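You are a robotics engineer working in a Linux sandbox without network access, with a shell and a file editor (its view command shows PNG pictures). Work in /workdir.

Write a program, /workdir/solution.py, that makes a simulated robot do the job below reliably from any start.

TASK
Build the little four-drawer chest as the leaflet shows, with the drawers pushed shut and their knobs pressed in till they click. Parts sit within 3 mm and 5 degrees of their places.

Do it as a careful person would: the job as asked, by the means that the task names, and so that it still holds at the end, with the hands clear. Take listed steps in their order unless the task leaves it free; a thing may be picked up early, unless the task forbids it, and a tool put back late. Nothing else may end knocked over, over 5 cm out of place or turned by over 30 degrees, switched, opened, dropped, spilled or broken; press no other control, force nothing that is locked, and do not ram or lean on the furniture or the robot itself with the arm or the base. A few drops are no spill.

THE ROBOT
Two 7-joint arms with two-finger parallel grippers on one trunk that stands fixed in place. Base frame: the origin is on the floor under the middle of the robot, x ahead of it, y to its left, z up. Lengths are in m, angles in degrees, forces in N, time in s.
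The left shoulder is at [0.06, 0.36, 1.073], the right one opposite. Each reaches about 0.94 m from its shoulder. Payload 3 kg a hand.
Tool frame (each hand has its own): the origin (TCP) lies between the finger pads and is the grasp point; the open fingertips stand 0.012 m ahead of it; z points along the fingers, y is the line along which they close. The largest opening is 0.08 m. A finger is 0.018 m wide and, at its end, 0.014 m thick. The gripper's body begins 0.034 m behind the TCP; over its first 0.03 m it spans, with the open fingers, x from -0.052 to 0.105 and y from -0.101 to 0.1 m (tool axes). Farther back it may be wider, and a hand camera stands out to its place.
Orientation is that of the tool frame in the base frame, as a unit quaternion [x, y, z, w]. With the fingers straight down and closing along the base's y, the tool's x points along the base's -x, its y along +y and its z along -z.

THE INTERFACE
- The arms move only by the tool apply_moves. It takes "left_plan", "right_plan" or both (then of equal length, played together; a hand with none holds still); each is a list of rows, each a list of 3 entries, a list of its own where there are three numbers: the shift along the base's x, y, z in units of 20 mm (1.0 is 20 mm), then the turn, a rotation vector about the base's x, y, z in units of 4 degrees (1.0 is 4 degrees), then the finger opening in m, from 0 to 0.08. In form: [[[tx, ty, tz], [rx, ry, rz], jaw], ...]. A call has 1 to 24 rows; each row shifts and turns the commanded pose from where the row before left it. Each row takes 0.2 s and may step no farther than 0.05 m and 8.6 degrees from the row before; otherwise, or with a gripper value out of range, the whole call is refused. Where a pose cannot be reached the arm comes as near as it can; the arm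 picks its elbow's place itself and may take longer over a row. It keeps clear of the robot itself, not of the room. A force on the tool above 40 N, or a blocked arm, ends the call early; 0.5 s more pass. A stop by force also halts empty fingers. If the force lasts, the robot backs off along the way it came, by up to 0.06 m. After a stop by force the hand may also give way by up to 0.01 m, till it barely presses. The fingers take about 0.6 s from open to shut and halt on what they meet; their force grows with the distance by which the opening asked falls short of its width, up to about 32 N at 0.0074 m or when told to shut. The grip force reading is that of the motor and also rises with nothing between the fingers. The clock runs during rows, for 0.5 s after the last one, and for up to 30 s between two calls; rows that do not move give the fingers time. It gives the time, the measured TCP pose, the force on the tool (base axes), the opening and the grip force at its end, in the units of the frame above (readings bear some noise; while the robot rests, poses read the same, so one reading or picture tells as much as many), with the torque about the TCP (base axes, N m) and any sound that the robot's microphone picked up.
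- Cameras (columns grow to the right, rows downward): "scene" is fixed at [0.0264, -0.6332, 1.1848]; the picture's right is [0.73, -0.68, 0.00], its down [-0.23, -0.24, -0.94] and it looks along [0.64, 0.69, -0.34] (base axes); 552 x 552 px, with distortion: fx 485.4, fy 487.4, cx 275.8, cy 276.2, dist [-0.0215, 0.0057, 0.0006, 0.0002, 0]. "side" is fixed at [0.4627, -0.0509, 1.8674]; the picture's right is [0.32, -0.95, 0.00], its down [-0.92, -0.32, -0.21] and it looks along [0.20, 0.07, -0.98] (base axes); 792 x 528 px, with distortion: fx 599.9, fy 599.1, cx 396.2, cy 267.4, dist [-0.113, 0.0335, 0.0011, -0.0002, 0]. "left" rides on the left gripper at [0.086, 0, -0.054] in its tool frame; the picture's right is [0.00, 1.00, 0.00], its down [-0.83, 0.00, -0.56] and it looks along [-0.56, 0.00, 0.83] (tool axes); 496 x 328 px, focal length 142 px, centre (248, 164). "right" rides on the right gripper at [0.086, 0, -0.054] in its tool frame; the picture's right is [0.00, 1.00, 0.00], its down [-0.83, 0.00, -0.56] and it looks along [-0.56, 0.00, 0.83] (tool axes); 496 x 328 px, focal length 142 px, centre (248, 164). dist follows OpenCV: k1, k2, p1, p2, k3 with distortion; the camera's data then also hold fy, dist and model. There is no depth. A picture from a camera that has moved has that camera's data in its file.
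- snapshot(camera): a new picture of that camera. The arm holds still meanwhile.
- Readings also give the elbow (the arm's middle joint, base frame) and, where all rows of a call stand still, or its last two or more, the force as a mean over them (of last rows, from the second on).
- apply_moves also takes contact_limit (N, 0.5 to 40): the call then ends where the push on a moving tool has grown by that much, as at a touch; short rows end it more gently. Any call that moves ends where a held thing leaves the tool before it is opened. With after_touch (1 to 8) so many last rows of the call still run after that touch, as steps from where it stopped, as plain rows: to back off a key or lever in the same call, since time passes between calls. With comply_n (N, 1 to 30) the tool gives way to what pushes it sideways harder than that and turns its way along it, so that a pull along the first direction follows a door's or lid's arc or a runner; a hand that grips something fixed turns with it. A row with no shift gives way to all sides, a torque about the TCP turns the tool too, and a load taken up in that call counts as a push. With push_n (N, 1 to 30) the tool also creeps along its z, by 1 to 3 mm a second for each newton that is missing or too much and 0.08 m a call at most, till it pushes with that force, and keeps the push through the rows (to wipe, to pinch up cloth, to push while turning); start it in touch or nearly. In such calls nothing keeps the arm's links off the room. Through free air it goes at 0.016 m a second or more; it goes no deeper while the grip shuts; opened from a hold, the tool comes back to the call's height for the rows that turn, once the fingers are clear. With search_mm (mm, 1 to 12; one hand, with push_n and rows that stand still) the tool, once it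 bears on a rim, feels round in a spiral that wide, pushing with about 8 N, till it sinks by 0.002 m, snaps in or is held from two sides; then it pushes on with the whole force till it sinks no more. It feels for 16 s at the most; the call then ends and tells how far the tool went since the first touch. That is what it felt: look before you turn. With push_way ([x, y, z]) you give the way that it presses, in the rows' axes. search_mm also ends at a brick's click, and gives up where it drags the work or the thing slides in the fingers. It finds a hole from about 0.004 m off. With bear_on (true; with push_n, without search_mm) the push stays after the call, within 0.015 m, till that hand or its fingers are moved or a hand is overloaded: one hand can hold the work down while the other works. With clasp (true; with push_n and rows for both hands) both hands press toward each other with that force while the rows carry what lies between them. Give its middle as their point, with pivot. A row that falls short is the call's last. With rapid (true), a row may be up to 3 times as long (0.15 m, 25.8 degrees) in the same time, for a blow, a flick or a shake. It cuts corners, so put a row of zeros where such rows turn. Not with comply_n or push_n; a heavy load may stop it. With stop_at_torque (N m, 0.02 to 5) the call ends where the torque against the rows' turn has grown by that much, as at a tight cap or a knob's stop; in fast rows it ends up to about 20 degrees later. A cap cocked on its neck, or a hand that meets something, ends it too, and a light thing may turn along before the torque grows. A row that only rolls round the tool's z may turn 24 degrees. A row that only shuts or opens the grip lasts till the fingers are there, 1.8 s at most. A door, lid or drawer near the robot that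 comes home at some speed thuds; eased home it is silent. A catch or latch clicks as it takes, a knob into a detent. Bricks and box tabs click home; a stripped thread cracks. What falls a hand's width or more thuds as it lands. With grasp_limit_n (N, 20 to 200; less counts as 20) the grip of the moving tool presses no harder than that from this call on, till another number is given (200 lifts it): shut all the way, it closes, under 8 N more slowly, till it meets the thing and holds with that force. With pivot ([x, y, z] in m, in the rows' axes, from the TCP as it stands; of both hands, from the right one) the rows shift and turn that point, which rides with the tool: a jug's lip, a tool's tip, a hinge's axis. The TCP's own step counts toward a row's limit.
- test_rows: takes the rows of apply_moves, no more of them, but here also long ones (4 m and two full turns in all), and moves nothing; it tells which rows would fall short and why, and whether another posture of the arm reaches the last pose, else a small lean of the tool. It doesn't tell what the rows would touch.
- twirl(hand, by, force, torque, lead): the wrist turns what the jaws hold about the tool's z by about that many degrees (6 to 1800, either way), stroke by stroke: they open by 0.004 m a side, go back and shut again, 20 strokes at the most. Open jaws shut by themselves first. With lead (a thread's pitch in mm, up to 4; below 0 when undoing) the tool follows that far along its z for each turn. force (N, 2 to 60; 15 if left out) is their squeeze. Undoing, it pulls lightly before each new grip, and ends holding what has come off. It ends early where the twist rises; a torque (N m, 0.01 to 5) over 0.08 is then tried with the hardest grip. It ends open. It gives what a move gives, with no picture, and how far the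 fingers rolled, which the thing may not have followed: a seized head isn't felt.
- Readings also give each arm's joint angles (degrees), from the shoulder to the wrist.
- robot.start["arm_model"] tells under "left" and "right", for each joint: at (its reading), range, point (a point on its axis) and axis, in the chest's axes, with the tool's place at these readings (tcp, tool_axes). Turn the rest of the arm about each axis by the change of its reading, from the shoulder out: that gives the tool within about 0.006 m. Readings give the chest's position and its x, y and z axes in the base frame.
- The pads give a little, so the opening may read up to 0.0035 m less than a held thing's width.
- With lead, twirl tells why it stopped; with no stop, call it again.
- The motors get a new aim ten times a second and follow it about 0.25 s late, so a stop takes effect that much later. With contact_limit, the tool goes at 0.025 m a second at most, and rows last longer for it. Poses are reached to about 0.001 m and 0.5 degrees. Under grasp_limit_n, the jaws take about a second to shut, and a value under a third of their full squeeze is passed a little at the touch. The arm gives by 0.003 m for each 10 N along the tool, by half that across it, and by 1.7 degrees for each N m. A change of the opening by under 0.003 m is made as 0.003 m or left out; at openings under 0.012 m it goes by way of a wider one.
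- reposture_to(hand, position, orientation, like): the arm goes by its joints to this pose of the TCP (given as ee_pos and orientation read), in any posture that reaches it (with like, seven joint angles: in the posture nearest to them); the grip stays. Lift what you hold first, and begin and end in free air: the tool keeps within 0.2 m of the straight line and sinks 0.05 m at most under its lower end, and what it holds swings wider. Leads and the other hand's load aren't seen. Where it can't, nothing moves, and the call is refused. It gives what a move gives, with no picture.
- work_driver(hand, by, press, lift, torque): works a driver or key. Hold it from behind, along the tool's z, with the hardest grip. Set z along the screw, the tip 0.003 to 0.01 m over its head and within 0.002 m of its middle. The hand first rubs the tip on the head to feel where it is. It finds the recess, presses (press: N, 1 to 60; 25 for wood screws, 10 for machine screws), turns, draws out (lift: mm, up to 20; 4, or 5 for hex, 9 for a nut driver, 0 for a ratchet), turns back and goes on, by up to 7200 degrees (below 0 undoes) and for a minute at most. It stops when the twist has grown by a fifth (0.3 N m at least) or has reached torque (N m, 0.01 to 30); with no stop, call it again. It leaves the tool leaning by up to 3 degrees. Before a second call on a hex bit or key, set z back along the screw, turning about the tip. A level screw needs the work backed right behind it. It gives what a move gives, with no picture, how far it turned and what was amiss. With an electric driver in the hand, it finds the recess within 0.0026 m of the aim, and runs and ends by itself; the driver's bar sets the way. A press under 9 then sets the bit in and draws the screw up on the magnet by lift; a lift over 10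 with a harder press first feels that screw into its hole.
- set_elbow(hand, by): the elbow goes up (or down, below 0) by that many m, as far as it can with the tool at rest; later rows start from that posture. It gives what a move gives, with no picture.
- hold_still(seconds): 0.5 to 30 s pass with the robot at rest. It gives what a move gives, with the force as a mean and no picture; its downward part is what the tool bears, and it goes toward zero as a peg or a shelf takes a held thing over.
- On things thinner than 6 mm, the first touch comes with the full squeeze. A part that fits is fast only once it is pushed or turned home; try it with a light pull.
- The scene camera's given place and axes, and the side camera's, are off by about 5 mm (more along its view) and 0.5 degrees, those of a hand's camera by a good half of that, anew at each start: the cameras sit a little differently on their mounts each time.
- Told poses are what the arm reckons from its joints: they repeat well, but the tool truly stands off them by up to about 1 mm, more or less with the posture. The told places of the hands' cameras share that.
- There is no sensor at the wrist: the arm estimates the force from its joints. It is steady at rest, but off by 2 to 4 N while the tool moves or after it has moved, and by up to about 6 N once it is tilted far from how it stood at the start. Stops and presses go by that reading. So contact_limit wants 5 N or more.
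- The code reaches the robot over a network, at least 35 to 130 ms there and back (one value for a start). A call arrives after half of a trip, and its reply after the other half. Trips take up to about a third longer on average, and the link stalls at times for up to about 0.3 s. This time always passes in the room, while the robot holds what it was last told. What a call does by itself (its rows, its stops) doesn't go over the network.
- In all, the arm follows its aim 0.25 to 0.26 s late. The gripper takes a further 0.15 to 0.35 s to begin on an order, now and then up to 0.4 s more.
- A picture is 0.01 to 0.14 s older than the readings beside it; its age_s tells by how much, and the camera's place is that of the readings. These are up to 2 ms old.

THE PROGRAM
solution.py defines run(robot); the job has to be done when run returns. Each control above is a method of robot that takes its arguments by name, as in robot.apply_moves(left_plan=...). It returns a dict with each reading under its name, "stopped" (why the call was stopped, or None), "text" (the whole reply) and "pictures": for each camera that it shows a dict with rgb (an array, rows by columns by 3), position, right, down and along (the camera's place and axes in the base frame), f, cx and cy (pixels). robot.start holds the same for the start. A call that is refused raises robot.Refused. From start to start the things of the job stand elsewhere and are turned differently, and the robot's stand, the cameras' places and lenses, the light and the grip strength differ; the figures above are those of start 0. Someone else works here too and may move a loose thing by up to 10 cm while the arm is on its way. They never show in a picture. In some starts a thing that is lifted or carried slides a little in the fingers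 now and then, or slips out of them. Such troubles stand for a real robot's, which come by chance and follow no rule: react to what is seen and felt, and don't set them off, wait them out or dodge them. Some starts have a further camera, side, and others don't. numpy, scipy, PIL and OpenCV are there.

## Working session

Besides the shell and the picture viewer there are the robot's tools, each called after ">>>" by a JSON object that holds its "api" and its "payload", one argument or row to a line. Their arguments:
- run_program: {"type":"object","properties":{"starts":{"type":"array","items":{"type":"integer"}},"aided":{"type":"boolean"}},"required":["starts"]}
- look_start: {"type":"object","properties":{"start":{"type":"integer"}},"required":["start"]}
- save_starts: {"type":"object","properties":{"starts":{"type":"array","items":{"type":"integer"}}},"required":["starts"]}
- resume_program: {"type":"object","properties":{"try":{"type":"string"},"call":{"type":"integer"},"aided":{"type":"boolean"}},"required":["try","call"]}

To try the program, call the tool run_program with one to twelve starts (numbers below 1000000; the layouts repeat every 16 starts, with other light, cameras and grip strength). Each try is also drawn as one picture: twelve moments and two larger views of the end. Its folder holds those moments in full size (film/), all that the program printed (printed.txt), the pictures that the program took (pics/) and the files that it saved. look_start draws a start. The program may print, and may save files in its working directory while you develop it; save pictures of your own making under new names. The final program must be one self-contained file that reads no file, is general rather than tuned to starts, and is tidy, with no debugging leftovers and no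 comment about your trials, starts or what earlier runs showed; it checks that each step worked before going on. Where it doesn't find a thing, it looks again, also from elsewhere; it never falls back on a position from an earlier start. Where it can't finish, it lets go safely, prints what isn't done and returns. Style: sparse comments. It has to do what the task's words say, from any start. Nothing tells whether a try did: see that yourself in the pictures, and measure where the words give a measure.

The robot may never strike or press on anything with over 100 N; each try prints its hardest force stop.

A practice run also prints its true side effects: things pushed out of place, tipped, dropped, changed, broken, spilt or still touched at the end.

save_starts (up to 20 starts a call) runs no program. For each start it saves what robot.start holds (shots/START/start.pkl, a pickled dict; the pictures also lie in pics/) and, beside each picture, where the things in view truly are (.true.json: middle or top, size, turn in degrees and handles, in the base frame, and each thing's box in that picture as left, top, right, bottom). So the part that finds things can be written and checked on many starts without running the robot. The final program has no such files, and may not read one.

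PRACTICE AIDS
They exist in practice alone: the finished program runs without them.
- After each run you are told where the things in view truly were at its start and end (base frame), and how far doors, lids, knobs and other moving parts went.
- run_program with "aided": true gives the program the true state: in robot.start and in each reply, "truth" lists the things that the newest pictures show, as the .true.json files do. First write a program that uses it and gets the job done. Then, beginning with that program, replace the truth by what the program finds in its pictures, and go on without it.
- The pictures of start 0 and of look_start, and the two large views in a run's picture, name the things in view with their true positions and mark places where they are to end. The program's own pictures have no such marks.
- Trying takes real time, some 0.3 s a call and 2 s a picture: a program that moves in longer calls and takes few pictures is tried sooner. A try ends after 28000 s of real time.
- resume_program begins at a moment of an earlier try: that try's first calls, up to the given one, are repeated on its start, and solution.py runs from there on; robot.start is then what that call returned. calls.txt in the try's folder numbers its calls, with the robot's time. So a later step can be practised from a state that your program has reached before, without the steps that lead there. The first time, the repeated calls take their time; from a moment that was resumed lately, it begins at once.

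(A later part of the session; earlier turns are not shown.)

```bash
cd /workdir && cat src/a_base.py src/b_shapes.py src/c_parts.py src/e_kin.py src/f_arm.py
```

```text
"""Builds the four-drawer chest. Parts are found by fitting their edges to the hand cameras' pictures."""
import copy
import functools
import itertools
import re
from collections import namedtuple

import cv2
import numpy as np
from scipy import fft, linalg, ndimage
from scipy.spatial import cKDTree
from scipy.spatial.transform import Rotation

MM = 0.001
UP = np.array([0.0, 0.0, 1.0])
HANDS = ("left", "right")


# ---------------------------------------------------------------- frames

def frame(p=(0, 0, 0), R=None):
    T = np.eye(4)
    T[:3, 3] = p
    if R is not None:
        T[:3, :3] = R
    return T


def mm(x, y, z):
    return frame(np.array([x, y, z]) * MM)


def turn(axis, degrees):
    return frame(R=Rotation.from_euler(axis, degrees, degrees=True).as_matrix())


def inv(T):
    return frame(-T[:3, :3].T @ T[:3, 3], T[:3, :3].T)


def move(T, points):
    return np.asarray(points) @ T[:3, :3].T + T[:3, 3]


def shifted(T, d):
    return frame(d) @ T


def nudged(T, step):
    """T shifted by step[:3] and turned about its own origin by step[3:], in its parent's axes."""
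    return frame(T[:3, 3] + step[:3], Rotation.from_rotvec(step[3:]).as_matrix() @ T[:3, :3])


def between(A, B):
    return np.r_[B[:3, 3] - A[:3, 3], Rotation.from_matrix(B[:3, :3] @ A[:3, :3].T).as_rotvec()]


def apart(A, B):
    d = between(A, B)
    return np.linalg.norm(d[:3]), np.degrees(np.linalg.norm(d[3:]))


def yaw_of(T):
    return np.degrees(np.arctan2(T[1, 0], T[0, 0]))


def flat(x, y, z, yaw):
    return frame((x, y, z)) @ turn("z", yaw)


def wrap(degrees):
    return (degrees + 180) % 360 - 180


def unit(v):
    return v / np.maximum(np.linalg.norm(v, axis=-1, keepdims=True), 1e-12)


# ---------------------------------------------------------------- shapes

class Shape:
    """Boxes (x0, x1, y0, y1, z0, z1), rods and hole rims (axis, centre, radius[, half length]), bare lines. In mm."""

    def __init__(self, boxes=(), rods=(), holes=(), wires=(), step=2.0):
        self.given_rods, self.given_holes = rods, holes
        self.boxes = np.array(boxes, float).reshape(-1, 3, 2) * MM
        self.rods = [(a, np.array(c) * MM, r * MM, h * MM) for a, c, r, h in rods]
        lines = self._box_edges(step * MM)
        for axis, centre, radius, half in self.rods:
            for sign in (-1, 1):
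                end = np.eye(3)[axis] * sign
                lines.append(self._ring(axis, centre + end * half, radius, end, 1))
        for axis, centre, radius in holes:
            centre, side = np.array(centre) * MM, np.eye(3)[axis]
            out = -side if self.holds(centre[None] + side * 2e-4)[0] else side
            lines.append(self._ring(axis, centre, radius * MM, out, 0))
        for a, b in np.array(wires) * MM:
            lines.append((np.linspace(a, b, 8), np.tile(unit(b - a), (8, 1)), np.zeros((8, 3))))
        self.points, self.tangents, self.outward = (np.vstack([l[i] for l in lines]) for i in range(3))
        self.line = np.concatenate([np.full(len(l[0]), i) for i, l in enumerate(lines)])
        self.low, self.high = self.points.min(0), self.points.max(0)
        halves = [(c, np.where(np.arange(3) == a, h, r)) for a, c, r, h in self.rods]
        self.solids = np.vstack([self.boxes] + [np.c_[c - h, c + h][None] for c, h in halves])
        self.middle, self.radius = (self.low + self.high) / 2, np.linalg.norm(self.high - self.low) / 2

    @staticmethod
    def _ring(axis, centre, radius, end, bulge):
        a = np.linspace(0, 2 * np.pi, 24, endpoint=False)[:, None]
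        u, v = np.eye(3)[(axis + 1) % 3], np.eye(3)[(axis + 2) % 3]
        radial = np.cos(a) * u + np.sin(a) * v
        return centre + radius * radial, np.cos(a) * v - np.sin(a) * u, end + bulge * radial

    def _box_edges(self, step):
        spans = {}
        for box, axis in itertools.product(self.boxes, range(3)):
            for a, b in itertools.product(box[(axis + 1) % 3], box[(axis + 2) % 3]):
                spans.setdefault((axis, round(a, 6), round(b, 6)), []).extend(box[axis])
        lines = []
        for (axis, a, b), ends in spans.items():
            t, u, v = np.eye(3)[[axis, (axis + 1) % 3, (axis + 2) % 3]]
            count = max(1, int(round((max(ends) - min(ends)) / step)))
            along = min(ends) + (np.arange(count) + 0.503) / count * (max(ends) - min(ends))
            points = along[:, None] * t + a * u + b * v
            corners = np.array([u + v, u - v, v - u, -u - v])
            filled = np.array([self.holds(points + 5e-5 * c) for c in corners]).T
            keep = filled.sum(1) % 2 == 1
            if keep.any():
                lines.append((points[keep], np.tile(t, (keep.sum(), 1)), -(filled @ corners)[keep]))
        return lines

    def holds(self, points):
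        p = points[:, None]
        return ((p > self.boxes[..., 0]) & (p < self.boxes[..., 1])).all(2).any(1)

    def near(self, points, margin):
        p = points[((points > self.low - margin) & (points < self.high + margin)).all(1)][:, None]
        return ((p > self.solids[..., 0] - margin) & (p < self.solids[..., 1] + margin)).all(2).any()

    def distance(self, points):
        """From points to the shape's bounding box."""
        return np.linalg.norm(points - np.clip(points, self.low, self.high), axis=-1)

    def outline(self, eye):
        """Edge samples as seen from eye: the fixed ones and the rods' two sides."""
        parts = [(self.points, self.tangents, self.outward, self.line)]
        for i, (axis, centre, radius, half) in enumerate(self.rods):
            t = np.eye(3)[axis]
            across = (eye - centre) * (1 - t)
            lean = min(radius / np.linalg.norm(across), 1.0)
            along = np.linspace(-half, half, max(3, int(2 * half / MM)))[1:-1, None] * t
            for sign in (-1, 1):
                out = lean * unit(across) + sign * np.sqrt(1 - lean ** 2) * np.cross(t, unit(across))
                parts.append((centre + radius * out + along, np.tile(t, (len(along), 1)),
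                              np.tile(out, (len(along), 1)), np.full(len(along), 900 + 2 * i + (sign > 0))))
        return [np.concatenate(column) for column in zip(*parts)]

    def hides(self, eye, points):
        hidden = boxes_hide(self.boxes, eye, points)
        for axis, centre, radius, half in self.rods:
            side = np.arange(3) != axis
            o, d = eye - centre, points - eye + 1e-12
            a, b = (d[:, side] ** 2).sum(1), d[:, side] @ o[side]
            root = np.sqrt(np.maximum(b * b - a * (o[side] @ o[side] - radius ** 2), 0))
            caps = (np.array([[-half], [half]]) - o[axis]) / d[:, axis]
            near, far = np.maximum((-b - root) / a, caps.min(0)), np.minimum((root - b) / a, caps.max(0))
            hidden |= (near < far) & (near < 1) & (far > 0)
        return hidden


def boxes_hide(boxes, eye, points):
    t = (boxes[None] - eye[:, None]) / (points - eye + 1e-12)[:, None, :, None]
    near, far = np.minimum(t[..., 0], t[..., 1]).max(2), np.maximum(t[..., 0], t[..., 1]).min(2)
    return ((near < far) & (near < 1) & (far > 0)).any(1)


def touch(a, A, b, B, margin=0.0):
    """Whether shape a at pose A comes within margin of shape b at pose B."""
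    X = inv(A) @ B
    if a.distance(move(X, b.middle)) > b.radius + 2 * abs(margin):
        return False
    return a.near(move(X, b.points), margin) or b.near(move(inv(X), a.points), margin)


def mirrored(boxes):
    return [(-b[1], -b[0]) + tuple(b[2:]) for b in boxes]


def joined(members, step=2.0):
    """One shape of several, each given with a pose that is square to the axes."""
    boxes, rods, holes = [], [], []
    for shape, T in members:
        boxes += [np.sort(move(T, box.T), 0).T.ravel().round(6) / MM for box in shape.boxes]
        for kept, given in ((rods, shape.given_rods), (holes, shape.given_holes)):
            kept += [(np.abs(T[:3, axis]).argmax(), move(T, np.array(centre) * MM) / MM, *sizes)
                     for axis, centre, *sizes in given]
    return Shape(boxes, rods, holes, step=step)


# Parts in their own axes: x to the right as seen from the chest's front, y to the back, z up from the foot.
PITCH = 67.3
SLOT_WALLS = [(6.25, PITCH - 6.25, -50.25, 56.25, 14, 22), (PITCH + 6.25, 92, -50.25, 56.25, 14, 22)]
PLINTH = Shape([(-92, 92, -72, 72, 0, 14), (-92, 92, -72, -50.25, 14, 22), (-92, 92, 56.25, 72, 14, 22),
                (-6.25, 6.25, 43.25, 56.25, 14, 22)] + SLOT_WALLS + mirrored(SLOT_WALLS))
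SIDE_BOXES = [(-6, 6, -53, 41, 0, 104), (-6, 1, 41, 47.6, 0, 104), (-6, 6, 47.6, 53, 0, 104), (6, 12, -50, 40, 54, 59)]
LEFT_SIDE = Shape(SIDE_BOXES, holes=[(2, (0, -3, 104), 4.25)])
RIGHT_SIDE = Shape(mirrored(SIDE_BOXES), holes=[(2, (0, -3, 104), 4.25)])
MIDDLE = Shape([(-6, 6, -46.5, 46.5, 0, 104), (-12, 12, -43.5, 46.5, 54, 59)])
BACK = Shape([(-65.5, 65.5, -3, 3, 0, 95.5)])
DOWEL = Shape(rods=[(2, (0, 0, 15), 4, 13.9), (2, (0, 0, 15), 2.9, 15)])
DOWEL_HOLE = Shape(holes=[(2, (0, 0, 14.1), 4.25)], wires=[((x, -35, 14.1), (x, 35, 14.1)) for x in (-6, 6)])
TOP = Shape([(-86, 86, -60, 60, 0, 14)], rods=[(0, (0, 0, 31), 7, 39)],
            holes=[(2, (-PITCH, 0, 14), 4.25), (2, (PITCH, 0, 14), 4.25)])
DRAWER_WALL = [(22.5, 27, -37.5, 46.5, 0, 43.5)]
DRAWER = Shape([(-27, 27, -46.5, -37.5, 0, 43.5), (-22.5, 22.5, 42, 46.5, 0, 40.5), (-22.5, 22.5, -37.5, 42, 0, 4)]
               + DRAWER_WALL + mirrored(DRAWER_WALL), holes=[(1, (0, -46.5, 22), 3)])
KNOB = Shape(rods=[(1, (0, -6.7, 0), 9, 6), (1, (0, 2.3, 0), 5, 3), (1, (0, 9, 0), 3, 3.7)])

RAILS = [(x + a, x + b, -123, -44, 9, 35) for x in (-99, -34, 31.5) for a, b in ((-12, -6.5), (6.5, 12))]
RACK = Shape([(-144, 145, -155, 155, 0, 9), (94, 130, 30, 130, 9, 21), (98, 103, -115, -25, 9, 35.5),
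              (109.6, 114.6, -115, -25, 9, 35.5)] + RAILS, step=4)
BOARD = Shape([(-138, 138, -123.5, 123.5, 0, 9)], step=4)
BENCH = Shape([(-25, 600, -650, 650, -40, 0)], step=8)
COLUMNS = (-109.5, -36.5, 36.5, 109.5)

# ---------------------------------------------------------------- kinematics

class Chain:
    """An arm's joints, from the robot's own arm model."""

    def __init__(self, model, chest):
        self.points = move(chest, np.array(model["point"]))
        self.axes = unit(np.array(model["axis"])) @ chest[:3, :3].T
        self.zero = np.radians(model["at"])
        self.limits = np.radians(model["range"])
        self.tool = chest @ frame(model["tcp"], Rotation.from_matrix(np.array(model["tool_axes"]).T).as_matrix())
        self.shoulder = self.points[1]
        self.cross = np.array([np.cross(np.eye(3), a) for a in self.axes])

    def forward(self, q):
        """For postures (n, 7) in radians: the tool's axes and place, and each joint's point and axis."""
        R, p = np.tile(np.eye(3), (len(q), 1, 1)), np.zeros((len(q), 3))
        points, axes = [], []
        for point, axis, K, a in zip(self.points, self.axes, self.cross, (q - self.zero).T[..., None, None]):
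            points.append(R @ point + p)
            axes.append(R @ axis)
            R = R @ (np.eye(3) + np.sin(a) * K + (1 - np.cos(a)) * (K @ K))
            p = points[-1] - R @ point
        return R @ self.tool[:3, :3], R @ self.tool[:3, 3] + p, np.stack(points, 1), np.stack(axes, 1)

    def solve(self, T, q, rounds):
        """Postures near q (n, 7) that reach T, eased off the joints' limits, and which of them do."""
        low, high = self.limits[:, 0] + 0.45, self.limits[:, 1] - 0.45
        for left in range(rounds, -7, -1):
            R, p, points, axes = self.forward(q)
            error = np.c_[T[:3, 3] - p, 0.3 * Rotation.from_matrix(T[:3, :3] @ R.transpose(0, 2, 1)).as_rotvec()]
            size = np.linalg.norm(error, axis=1)
            if left == -6 or left < 3 and ((size < 1e-3) | (size > 0.02)).all():
                return q, size < 2e-3, points
            J = np.concatenate([np.cross(axes, p[:, None] - points), 0.3 * axes], 2)
            ease = 0.1 * (np.clip(q, low, high) - q - 0.1 * q * (np.arange(7) == 2))[:, None] * (left > 2)
            error = error * np.minimum(1, 0.12 / (size + 1e-9))[:, None] - (ease @ J)[:, 0]
            step = J @ np.linalg.solve(J.transpose(0, 2, 1) @ J + 2e-4 * np.eye(6), error[..., None])
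            q = np.clip(q + step[..., 0] + ease[:, 0], *self.limits.T)

    @staticmethod
    def swing(points):
        """How far the elbow stands to one side, from the joints' points."""
        shoulder, elbow, wrist = points[:, 1], points[:, 3], points[:, 5]
        return np.abs(((elbow - shoulder) * unit(np.cross(UP, wrist - shoulder))).sum(1))

    def margin(self, q):
        """Degrees left to the nearest joint limit or to the stretched elbow."""
        return np.degrees(np.minimum(np.minimum(q - self.limits[:, 0], self.limits[:, 1] - q).min(1),
                                     q[:, 3] - np.radians(27)))


# ---------------------------------------------------------------- arms

OPEN = 0.08
DOWN = np.diag([-1.0, 1.0, -1.0, 1.0])
NICHE = (-0.59, 0.51)  # the bench's y at which an arm's joints meet the walls


class Trouble(Exception):
    """A step went wrong; missing is the part that has to be looked for again, if any."""

    def __init__(self, message, missing=None):
        super().__init__(message)
        self.missing = missing


def tool_at(p, heading, tilt=0, flip=False):
    """Fingers down, leaning by tilt toward heading; the camera is behind them, or ahead if flipped."""
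    return frame(p) @ turn("z", heading) @ turn("y", -tilt) @ turn("z", 180 * flip) @ DOWN


def raised(T, dz):
    return shifted(T, UP * dz)


def at_height(T, z):
    return raised(T, z - T[2, 3])


def sampled(poses, length, degrees):
    """The poses with more of them in between, at most so far apart."""
    dense = [poses[0]]
    for A, B in zip(poses, poses[1:]):
        off, angle = apart(A, B)
        count, d = int(np.ceil(max(off / length, angle / degrees))), between(A, B)
        dense += [nudged(A, d * (i + 1) / count) for i in range(count)]
    return dense


class Arm:
    def __init__(self, robot, hand, state, bench):
        self.robot, self.hand, self.state, self.bench = robot, hand, state, bench
        chest = frame(state["chest position"], np.array(state["chest axes"]).T)
        self.chain = Chain(state["arm_model"][hand], chest)
        self.eye = Eye(hand)
        self.jaw = OPEN
        self.other = self.held = self.grip_used = None
        self.clicks = 0
        self.aim = self.pose

    def reading(self, name):
        return np.array(self.state[f"{self.hand}_{name}"])

    @property
    def pose(self):
        return frame(self.reading("ee_pos"), Rotation.from_quat(self.reading("orientation")).as_matrix())

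    @property
    def force(self):
        return self.reading("wrist_force")

    @property
    def width(self):
        return float(self.reading("gripper_width"))

    @property
    def joints(self):
        return np.radians(self.reading("joint angles"))

    def call(self, control, **arguments):
        try:
            reply = getattr(self.robot, control)(**arguments)
        except self.robot.Refused as refusal:
            self.aim = self.pose
            raise Trouble(f"the robot refused a move: {refusal}")
        self.state.update(reply)
        off, angle = apart(self.aim, self.pose)
        if reply["stopped"] or "push_n" in arguments or off > 1.3 * MM or angle > 0.7:
            self.aim = self.pose
        self.clicks += bool(re.search("heard:.*(snap|click)", reply["text"]))
        if self.held and ("left the tool" in (reply["stopped"] or "") or self.width < 2 * MM):
            part, self.held = self.held, None
            part.pose, part.hand = self.pose @ part.pose, None
            raise Trouble(f"the {part.name} slipped out of the fingers", part)
        return reply

    def row(self, step):
        return [[float(v) / 0.02 for v in step[:3]], [float(v) / 4 for v in np.degrees(step[3:])], float(self.jaw)]

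    def leeway(self, q):
        """For postures (n, 7): how far the arm is from the walls."""
        y = move(inv(self.bench.pose), self.chain.forward(q)[2][:, 2:])[..., 1]
        return np.minimum(y - NICHE[0], NICHE[1] - y).min(1)

    def safe_rows(self, steps):
        """How many of the steps can be played without the elbow drifting to a wall."""
        q, T, doubt = self.joints[None], self.aim, 0
        for count, step in enumerate(steps):
            if step.any():
                T, before = nudged(T, step), self.leeway(q)[0]
                q = self.chain.solve(T, q, 3)[0]
                doubt += np.linalg.norm(step * (1, 1, 1, 0.25, 0.25, 0.25)) * (0.1 if self.chain.margin(q)[0] > 12 else 0.6)
                if self.leeway(q)[0] < min(doubt, before - 0.5 * MM):
                    return count
        return len(steps)

    def play(self, steps, **options):
        steps, start = steps or [np.zeros(6)], self.aim
        while steps:
            count = self.safe_rows(steps[:24])
            if count < min(3, len(steps)):
                self.call("set_elbow", hand=self.hand, by=0.25)
                count = self.safe_rows(steps[:24])
            if not count:
                raise Trouble(f"the {self.hand} elbow is too near the wall")
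            rows, steps = steps[:count], steps[count:]
            self.aim = functools.reduce(nudged, rows, self.aim)
            reply = self.call("apply_moves", **{self.hand + "_plan": [self.row(step) for step in rows]}, **options)
            if reply["stopped"]:
                break
        if apart(start, self.aim)[0] > 0.03:
            self.aim = nudged(self.aim, between(self.aim, self.pose) / 2)
        return reply

    def steps(self, poses, pace):
        """Eased steps through the poses, each at most pace long."""
        steps, here = [], self.aim
        for T in poses:
            d, here = between(here, T), T
            size = max(np.linalg.norm(d[:3]) / pace, np.degrees(np.linalg.norm(d[3:])) / 8)
            if size < 1e-3 and len(poses) > 1:
                continue
            share = np.ones(max(1, int(np.ceil(size))))
            if len(share) > 1:
                share = np.r_[0.35, share[1:], 0.65, 0.25]
            steps += [d * s for s in share / share.sum()] + [np.zeros(6)] * int(size > 1)
        return steps

    def go(self, *poses, pace=0.04, jaw=None, **options):
        if jaw is not None:
            self.jaw = jaw
        for way in (poses, poses[-1:]):
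            reply = self.play(self.steps(way, pace), **options)
            off, angle = apart(self.pose, poses[-1])
            if reply["stopped"] or off > 0.01 or off < 1.3 * MM and angle < 0.7:
                break
        return reply

    def shift(self, d, pace=0.015, **options):
        rows = max(1, int(np.ceil(np.linalg.norm(d) / pace)))
        return self.play([np.r_[d / rows, 0, 0, 0]] * rows, **options)

    def feel(self, d, limit=6):
        """Moves by d unless the hand touches something first; tells whether it did."""
        return bool(self.shift(d, 0.005, contact_limit=limit)["stopped"])

    def press(self, way, force, rows=4, **options):
        self.rest(rows, push_n=force, push_way=[float(v) for v in way], **options)

    def rest(self, rows=2, **options):
        return self.play([np.zeros(6)] * rows, **options)

    def grip(self, jaw, **options):
        self.jaw = jaw
        self.rest(1, **options)
        return self.width

    def look(self):
        picture = self.robot.snapshot(camera=self.hand)["pictures"][self.hand]
        return View(picture, self.eye, self.width, self.other.pose)

    def raise_elbow(self):
        """Brings the elbow back up if it has drifted to one side."""
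        if self.chain.swing(self.chain.forward(self.joints[None])[2])[0] > 0.09:
            self.call("set_elbow", hand=self.hand, by=0.25)

    def can_follow(self, *poses):
        chain = (self.aim,) + poses
        rows = [self.row(between(A, B)) for A, B in zip(chain, poses)]
        try:
            return "fall short" not in self.robot.test_rows(**{self.hand + "_plan": rows})["text"]
        except self.robot.Refused:
            return False

    def reposture(self, T, like):
        return self.call("reposture_to", hand=self.hand, position=T[:3, 3].tolist(),
                         orientation=Rotation.from_matrix(T[:3, :3]).as_quat().tolist(), like=np.degrees(like).tolist())


def make_arms(robot, bench):
    state = dict(robot.start)
    left, right = (Arm(robot, hand, state, bench) for hand in HANDS)
    left.other, right.other = right, left
    return left, right
```

>>> {"api": "run_program", "payload": {
  "starts": [48,55,62,51,52],
  "aided": true
}}

```text
start 48: the program ran to its end; ended at 901 s after 673 calls; force stops 0; side effects: none; picture: runs/045_start48/film.png
truly, at the start (base frame, m): chest plinth middle [0.708, 0.043, 0.751], turned 106.0 degrees; left side panel middle [0.637, 0.421, 0.801], turned -92.0 degrees; right side panel middle [0.632, 0.297, 0.801], turned -92.0 degrees; middle panel middle [0.632, 0.359, 0.801], turned -92.0 degrees; back panel middle [0.641, 0.218, 0.797], turned -2.0 degrees; dowel middle [0.738, 0.23, 0.764], turned -51.0 degrees; dowel middle [0.643, 0.185, 0.764], turned 33.0 degrees; chest top middle [0.83, 0.371, 0.768], turned 32.0 degrees; small drawer middle [0.782, -0.121, 0.771], turned -90.0 degrees; small drawer middle [0.782, -0.194, 0.771], turned -90.0 degrees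; small drawer middle [0.782, -0.267, 0.771], turned -90.0 degrees; small drawer middle [0.782, -0.34, 0.771], turned -90.0 degrees; drawer knob middle [0.656, -0.12, 0.758], turned -90.0 degrees; drawer knob middle [0.656, -0.193, 0.758], turned -90.0 degrees; drawer knob middle [0.656, -0.266, 0.758], turned -90.0 degrees; drawer knob middle [0.656, -0.339, 0.758], turned -90.0 degrees
truly, at the end (base frame, m): chest plinth middle [0.69, 0.066, 0.751], turned -91.0 degrees; left side panel middle [0.694, 0.131, 0.806], turned -91.0 degrees; right side panel middle [0.693, 0.002, 0.806], turned -91.0 degrees; middle panel middle [0.686, 0.066, 0.806], turned -91.0 degrees; back panel middle [0.737, 0.066, 0.81], turned -90.0 degrees; dowel middle [0.691, 0.134, 0.859], turned -80.0 degrees; chest top middle [0.689, 0.066, 0.877], turned 89.0 degrees; small drawer middle [0.688, 0.033, 0.835], turned -91.0 degrees; small drawer middle [0.688, 0.1, 0.784], turned -91.0 degrees; small drawer middle [0.688, 0.033, 0.784], turned -90.0 degrees; small drawer middle [0.688, 0.1, 0.835], turned -91.0 degrees; drawer knob middle [0.635, 0.101, 0.784], turned -91.0 degrees; drawer knob middle [0.635, 0.033, 0.784], turned -90.0 degrees; drawer knob middle [0.635, 0.033, 0.835], turned -91.0 degrees; drawer knob middle [0.635, 0.101, 0.835], turned -91.0 degrees; net curtain middle [0.451, 0.628, 1.41], its own corners [[0.343, 0.64, 0.91], [0.541, 0.635, 0.904], [0.563, 0.629, 1.905], [0.36, 0.628, 1.912]], 1% lying open
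_be16 ey70 g_p125 pan166 pan197 pan231 pan261 dow320 dow370 trouble: the top slipped out of the fingers
trouble: the top is not where it was
top449 dra511 519 dra555 564 dra600 608 dra702 710 kno737 kno764 kno792 kno881

start 55: the program ran to its end; ended at 233 s after 203 calls; force stops 0; side effects: none; picture: runs/045_start55/film.png
truly, at the start (base frame, m): chest plinth middle [0.825, 0.044, 0.751], turned -88.0 degrees; left side panel middle [0.68, 0.422, 0.801], turned -90.0 degrees; right side panel middle [0.68, 0.298, 0.801], turned -90.0 degrees; middle panel middle [0.677, 0.36, 0.801], turned -90.0 degrees; back panel middle [0.692, 0.22, 0.797], turned 0.0 degrees; dowel middle [0.774, 0.16, 0.755], turned 43.0 degrees; dowel middle [0.686, 0.199, 0.764], turned -132.0 degrees; chest top middle [0.872, 0.327, 0.768], turned 174.0 degrees; small drawer middle [0.832, -0.121, 0.771], turned -90.0 degrees; small drawer middle [0.832, -0.194, 0.771], turned -90.0 degrees; small drawer middle [0.832, -0.267, 0.771], turned -90.0 degrees; small drawer middle [0.832, -0.34, 0.771], turned -90.0 degrees; drawer knob middle [0.706, -0.12, 0.758], turned -90.0 degrees; drawer knob middle [0.706, -0.193, 0.758], turned -90.0 degrees; drawer knob middle [0.706, -0.266, 0.758], turned -90.0 degrees; drawer knob middle [0.706, -0.339, 0.758], turned -90.0 degrees
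truly, at the end (base frame, m): chest plinth middle [0.866, 0.035, 0.751], turned -88.0 degrees; left side panel middle [0.68, 0.422, 0.801], turned -90.0 degrees; right side panel middle [0.68, 0.298, 0.801], turned -90.0 degrees; middle panel middle [0.677, 0.36, 0.801], turned -90.0 degrees; back panel middle [0.692, 0.22, 0.797], turned 0.0 degrees; dowel middle [0.642, -0.111, 0.755], turned 38.0 degrees; dowel middle [0.686, 0.199, 0.764], turned -132.0 degrees; chest top middle [0.872, 0.327, 0.768], turned 174.0 degrees; small drawer middle [0.832, -0.121, 0.771], turned -90.0 degrees; small drawer middle [0.832, -0.194, 0.771], turned -90.0 degrees; small drawer middle [0.832, -0.267, 0.771], turned -90.0 degrees; small drawer middle [0.832, -0.34, 0.771], turned -90.0 degrees; drawer knob middle [0.706, -0.12, 0.758], turned -90.0 degrees; drawer knob middle [0.706, -0.193, 0.758], turned -90.0 degrees; drawer knob middle [0.706, -0.266, 0.758], turned -90.0 degrees; drawer knob middle [0.706, -0.339, 0.758], turned -90.0 degrees
_be15 ey66 trouble: the dowel has been moved
trouble: the dowel has been moved
trouble: the plinth is not where it was
trouble: the plinth is not where it was
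trouble: the plinth is not where it was
trouble: the plinth is not where it was
Not finished: the plinth is not where it was - not fitted: left side panel, right side panel, middle panel, back panel, dowel, dowel, top, drawer, drawer, drawer, drawer, knob, knob, knob, knob

start 62: the program ran to its end; ended at 942 s after 750 calls; force stops 0; side effects: none; picture: runs/045_start62/film.png
truly, at the start (base frame, m): chest plinth middle [0.761, -0.018, 0.751], turned -100.0 degrees; left side panel middle [0.63, 0.371, 0.801], turned -89.0 degrees; right side panel middle [0.631, 0.247, 0.801], turned -89.0 degrees; middle panel middle [0.627, 0.309, 0.801], turned -89.0 degrees; back panel middle [0.644, 0.169, 0.797], turned 1.0 degrees; dowel middle [0.633, 0.095, 0.755], turned 133.0 degrees; dowel middle [0.661, 0.107, 0.755], turned -144.0 degrees; chest top middle [0.781, 0.306, 0.768], turned 89.0 degrees; small drawer middle [0.782, -0.171, 0.771], turned -90.0 degrees; small drawer middle [0.782, -0.244, 0.771], turned -90.0 degrees; small drawer middle [0.782, -0.317, 0.771], turned -90.0 degrees; small drawer middle [0.782, -0.39, 0.771], turned -90.0 degrees; drawer knob middle [0.656, -0.17, 0.758], turned -90.0 degrees; drawer knob middle [0.656, -0.243, 0.758], turned -90.0 degrees; drawer knob middle [0.656, -0.316, 0.758], turned -90.0 degrees; drawer knob middle [0.656, -0.389, 0.758], turned -90.0 degrees
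truly, at the end (base frame, m): chest plinth middle [0.687, 0.018, 0.751], turned -90.0 degrees; left side panel middle [0.69, 0.082, 0.806], turned -90.0 degrees; right side panel middle [0.69, -0.046, 0.806], turned -90.0 degrees; middle panel middle [0.684, 0.018, 0.806], turned -90.0 degrees; back panel middle [0.734, 0.018, 0.81], turned -90.0 degrees; dowel middle [0.687, 0.085, 0.859], turned -56.0 degrees; dowel middle [0.686, -0.049, 0.859], turned -146.0 degrees; chest top middle [0.686, 0.018, 0.877], turned -90.0 degrees; small drawer middle [0.685, 0.051, 0.784], turned -90.0 degrees; small drawer middle [0.684, 0.051, 0.835], turned -90.0 degrees; small drawer middle [0.684, -0.016, 0.784], turned -90.0 degrees; small drawer middle [0.684, -0.016, 0.835], turned -90.0 degrees; drawer knob middle [0.632, 0.052, 0.784], turned -90.0 degrees; drawer knob middle [0.632, -0.015, 0.784], turned -90.0 degrees; drawer knob middle [0.632, 0.051, 0.835], turned -90.0 degrees; drawer knob middle [0.632, -0.016, 0.835], turned -90.0 degrees
_be15 ey64 g_p169 pan200 pan229 pan259 pan287 dow355 dow418 top455 dra503 511 trouble: the fingers met something on their way to the drawer
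trouble: the drawer has been moved
trouble: the drawer has been moved
dra611 620 dra654 661 dra699 708 kno738 kno762 kno844 kno925

start 51: the program ran to its end; ended at 908 s after 684 calls; force stops 0; side effects: none; picture: runs/045_start51/film.png
truly, at the start (base frame, m): chest plinth middle [0.875, 0.051, 0.751], turned -179.0 degrees; left side panel middle [0.688, 0.412, 0.801], turned -90.0 degrees; right side panel middle [0.688, 0.288, 0.801], turned -90.0 degrees; middle panel middle [0.685, 0.35, 0.801], turned -90.0 degrees; back panel middle [0.7, 0.21, 0.797], turned 0.0 degrees; dowel middle [0.785, 0.235, 0.764], turned 38.0 degrees; dowel middle [0.724, 0.146, 0.755], turned 115.0 degrees; chest top middle [0.833, 0.362, 0.768], turned 88.0 degrees; small drawer middle [0.832, -0.121, 0.771], turned -90.0 degrees; small drawer middle [0.832, -0.194, 0.771], turned -90.0 degrees; small drawer middle [0.832, -0.267, 0.771], turned -90.0 degrees; small drawer middle [0.832, -0.34, 0.771], turned -90.0 degrees; drawer knob middle [0.706, -0.12, 0.758], turned -90.0 degrees; drawer knob middle [0.706, -0.193, 0.758], turned -90.0 degrees; drawer knob middle [0.706, -0.266, 0.758], turned -90.0 degrees; drawer knob middle [0.706, -0.339, 0.758], turned -90.0 degrees
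truly, at the end (base frame, m): chest plinth middle [0.733, 0.066, 0.751], turned -91.0 degrees; left side panel middle [0.737, 0.13, 0.806], turned -91.0 degrees; right side panel middle [0.735, 0.002, 0.806], turned -91.0 degrees; middle panel middle [0.729, 0.066, 0.806], turned -91.0 degrees; back panel middle [0.78, 0.066, 0.81], turned -91.0 degrees; dowel middle [0.734, 0.134, 0.859], turned 122.0 degrees; chest top middle [0.732, 0.066, 0.877], turned 89.0 degrees; small drawer middle [0.73, 0.033, 0.835], turned -91.0 degrees; small drawer middle [0.731, 0.1, 0.784], turned -91.0 degrees; small drawer middle [0.73, 0.032, 0.784], turned -91.0 degrees; small drawer middle [0.731, 0.1, 0.835], turned -91.0 degrees; drawer knob middle [0.678, 0.101, 0.784], turned -91.0 degrees; drawer knob middle [0.677, 0.033, 0.784], turned -91.0 degrees; drawer knob middle [0.677, 0.034, 0.835], turned -91.0 degrees; drawer knob middle [0.679, 0.101, 0.835], turned -91.0 degrees; net curtain middle [0.501, 0.628, 1.41], its own corners [[0.393, 0.64, 0.91], [0.591, 0.635, 0.904], [0.613, 0.629, 1.905], [0.41, 0.628, 1.912]], 1% lying open
_be16 ey69 trouble: the plinth is not where it was
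g_p205 pan238 pan267 pan299 pan328 dow389 dow456 top486 dra537 547 dra582 590 dra630 638 dra731 740 kno780 kno810 kno836 kno889

start 52: the program ran to its end; ended at 1025 s after 731 calls; force stops 0; side effects: none; picture: runs/045_start52/film.png
truly, at the start (base frame, m): chest plinth middle [0.758, -0.007, 0.751], turned 84.0 degrees; left side panel middle [0.634, 0.356, 0.801], turned -89.0 degrees; right side panel middle [0.635, 0.232, 0.801], turned -89.0 degrees; middle panel middle [0.632, 0.294, 0.801], turned -89.0 degrees; back panel middle [0.648, 0.154, 0.797], turned 1.0 degrees; dowel middle [0.642, 0.033, 0.755], turned -110.0 degrees; dowel middle [0.752, 0.129, 0.764], turned -27.0 degrees; chest top middle [0.796, 0.301, 0.768], turned -89.0 degrees; small drawer middle [0.782, -0.171, 0.771], turned -90.0 degrees; small drawer middle [0.782, -0.244, 0.771], turned -90.0 degrees; small drawer middle [0.782, -0.317, 0.771], turned -90.0 degrees; small drawer middle [0.782, -0.39, 0.771], turned -90.0 degrees; drawer knob middle [0.656, -0.17, 0.758], turned -90.0 degrees; drawer knob middle [0.656, -0.243, 0.758], turned -90.0 degrees; drawer knob middle [0.656, -0.316, 0.758], turned -90.0 degrees; drawer knob middle [0.656, -0.389, 0.758], turned -90.0 degrees
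truly, at the end (base frame, m): chest plinth middle [0.685, 0.009, 0.751], turned -90.0 degrees; left side panel middle [0.688, 0.073, 0.806], turned -91.0 degrees; right side panel middle [0.688, -0.056, 0.806], turned -91.0 degrees; middle panel middle [0.681, 0.008, 0.806], turned -90.0 degrees; back panel middle [0.732, 0.008, 0.81], turned -90.0 degrees; dowel middle [0.685, 0.076, 0.859], turned 78.0 degrees; dowel middle [0.684, -0.059, 0.859], turned 123.0 degrees; chest top middle [0.684, 0.008, 0.877], turned -91.0 degrees; small drawer middle [0.682, -0.025, 0.835], turned -90.0 degrees; small drawer middle [0.683, 0.043, 0.784], turned -91.0 degrees; small drawer middle [0.682, -0.025, 0.784], turned -90.0 degrees; small drawer middle [0.683, 0.043, 0.835], turned -90.0 degrees; drawer knob middle [0.63, 0.043, 0.784], turned -91.0 degrees; drawer knob middle [0.63, -0.025, 0.784], turned -90.0 degrees; drawer knob middle [0.63, -0.025, 0.835], turned -90.0 degrees; drawer knob middle [0.63, 0.043, 0.835], turned -90.0 degrees
_be16 ey67 g_p170 pan203 pan232 pan263 pan293 dow429 dow486 top516 dra575 583 dra617 625 dra670 680 dra772 782 kno808 kno832 kno918 kno1008
```

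```bash
cd /workdir && grep -c leant runs/045*/trace.txt; cat tv.py; python3 tv.py 045_start55 60 240 | cut -c1-200 | head -150
```

```text
runs/045_start48/trace.txt:0
runs/045_start51/trace.txt:0
runs/045_start52/trace.txt:0
runs/045_start55/trace.txt:0
runs/045_start62/trace.txt:0
"""compact trace: tv.py run t0 t1 [all]"""
import sys,re,glob
d=sorted(glob.glob('runs/%s*'%sys.argv[1]))[0]; t0,t1=float(sys.argv[2]),float(sys.argv[3]); t=0; full=len(sys.argv)>4
L=open(d+'/trace.txt').read().split('\n'); 
def sq(l):
    l=re.sub(r'\s+',' ',l).replace('[ ','[').replace(' ]',']').replace("'",'').replace('apply ','').replace('contact_limit','cl')
    l=re.sub(r', push_way: \[.*?\]','',l); l=re.sub(r'stopped in row (\d+) \(\w+ hand\): the force on the tool changed.*',r'TOUCH\1',l)
    l=re.sub(r'(\d)\.([ \]])',r'\1\2',l).replace('w0.0','w').replace('r[0 0 ','r[').replace('r[-0 0 ','r[').replace(' side panel','').replace(' panel','')
    l=re.sub(r'the \w+ tool went since the first touch: ','went',l).replace('push_n','p').replace('search_mm','S').replace('r[0 -0 ','r[').replace('r[-0 -0 ','r[').replace(' TRUE',' T').replace('# sight','#S').replace('# held','#H')
    return l[:150]
for i,l in enumerate(L):
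    if not l: continue
    l,_,q=l.partition(' @')
    if sys.argv[-1]=='q': l=re.sub(r' F\[.*','',l)+' '+q.replace(', ',' ')
    l=re.sub(r'(\| )?hardest press of base[^|]*(\| )?','',l)
    if l[0]!='#': t=float(l.split()[0])
    if t0<=t<=t1:
        nxt=L[i+1] if i+1<len(L) else ''
        plain=l[0]!='#' and '{' not in l and re.search(r'w0\.\d+ *$',l)
        if full or not plain or '{' in nxt: print(sq(l))
# # bring_plinth
#S v15 dowel m0.94 [774.1 160.1 739.4] r[-0] T[-0.1 -0.1 0.6]
#S v16 dowel m0.88 [780.9 172.4 739.4] r[-0] T[-6.9 -12.4 0.6]
# TROUBLE the dowel has been moved
#S v17 dowel m1.00 [774 159.8 739.4] r[-0] T[-0 0.2 0.6]
# TROUBLE the dowel has been moved
#S v18 dowel m1.00 [773.8 160 739.4] r[-0] T[0.2 0 0.6]
#S v19 dowel m0.94 [774.2 160 739.4] r[-0] T[-0.2 -0 0.6]
119.4 l n1 [774 160.8 785.6] r[180 0.2 89.9] F[0.1 -1.1 0.8] w241 
120.8 l n4 {cl: 6} [774.7 160.4 769.7] r[180 0.2 89.9] F[0.7 0.4 2.1] w241 
#H v21 dowel m0.55 off [-0.1 0.2 0.3] r[0] T[0.3 -1.2 -0.2]
129.3 l n1 [641.9 -110.2 787.7] r[180 0.2 89.9] F[-0.4 1 1.1] w070 
131.2 l n6 {cl: 5} [642.7 -110.3 770.2] r[180 0.2 89.9] F[1.1 2.1 2.3] w070 TOUCH6
#S v22 dowel m1.00 [642.2 -110.6 739.3] r[-0] T[-0.2 -0.4 0.7]
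# TROUBLE the plinth is not where it was
#S v23 plinth m0.19 [825.6 44.6 739.3] r[-88] T[54.4 -11.6 0.7]
#S v26 plinth m0.82 [881 33.5 739.5] r[-88.1] T[-1 -0.5 0.5]
#S v27 plinth m0.93 [881.3 33.5 739.6] r[-88.1] T[-1.3 -0.5 0.4]
151.9 l n1 [823.4 31.1 784.4] r[-179.9 29.8 -178] F[0.9 -0.4 -0.1] w400 
153.3 l n3 {cl: 6} [823.3 31.1 777.2] r[-179.9 29.7 -178] F[0.4 0 2.2] w400 TOUCH3
154.5 l n3 {p: 8} [823.6 31 777.2] r[-179.9 30.1 -178] F[1.6 -0.3 7] w400 
159.9 l n24 {p: 8} [717.9 59 755.2] r[180 30.6 -179.3] F[5.5 0.9 8.3] w400 
162.3 l n9 {p: 8} [674.3 69.4 755.4] r[-179.9 30.3 -179.7] F[6.6 1.5 5.8] w400 
# TROUBLE the plinth is not where it was
#S v28 plinth m0.23 [732.7 69.6 739.3] r[-89.8] T[142.3 -35.6 0.7]
#S v32 plinth m0.89 [876.2 34.1 739.5] r[-88.1] T[-1.2 -0.1 0.5]
#S v33 plinth m0.90 [876.2 34.2 739.7] r[-88.3] T[-1.2 -0.2 0.3]
184.1 l n1 [817.9 32.3 783.8] r[179.9 29.9 -178.6] F[-0.5 0.8 2.1] w400 
185.5 l n3 {cl: 6} [818.2 31.9 777.2] r[-180 29.8 -178.6] F[-0.7 -0.1 3] w400 TOUCH3
186.7 l n3 {p: 8} [818.5 31.7 777.2] r[-180 30 -178.6] F[-2.1 0.8 7.5] w400 
192.2 l n24 {p: 8} [713.7 59.6 755.2] r[-180 30.6 -179.5] F[6 1.3 10] w400 
194.7 l n9 {p: 8} [672.3 70.4 755.3] r[179.9 30.6 -179.8] F[8.9 0.1 5.7] w400 
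# TROUBLE the plinth is not where it was
#S v34 plinth m0.22 [730.9 70.7 739.3] r[-89.7] T[139.1 -35.7 0.7]
#S v38 plinth m0.87 [870.7 34.8 739.5] r[-88.2] T[-0.7 0.2 0.5]
#S v39 plinth m0.91 [870.8 34.8 739.5] r[-88.2] T[-0.8 0.2 0.5]
215.9 l n1 [812.3 32.5 784.6] r[-180 30.1 -178.1] F[-0.8 0.1 2.1] w400 
217.3 l n3 {cl: 6} [812.6 32.8 777.1] r[-180 30 -178.1] F[-0.2 2.4 3.3] w400 TOUCH3
218.5 l n3 {p: 8} [812.7 32.8 777.1] r[-180 30.1 -178.1] F[-1.4 3.4 7.9] w400 
223.9 l n24 {p: 8} [707.3 60.5 755.4] r[-179.8 30.5 -179.4] F[7.4 1.6 9.1] w400 
225.9 l n7 {p: 8} [674 69.2 755.3] r[-179.9 30.3 -179.6] F[7.3 1.2 9.1] w400 
# TROUBLE the plinth is not where it was
#S v40 plinth m0.29 [732.4 69.5 739.3] r[-89.7] T[133.6 -34.5 0.7]
```

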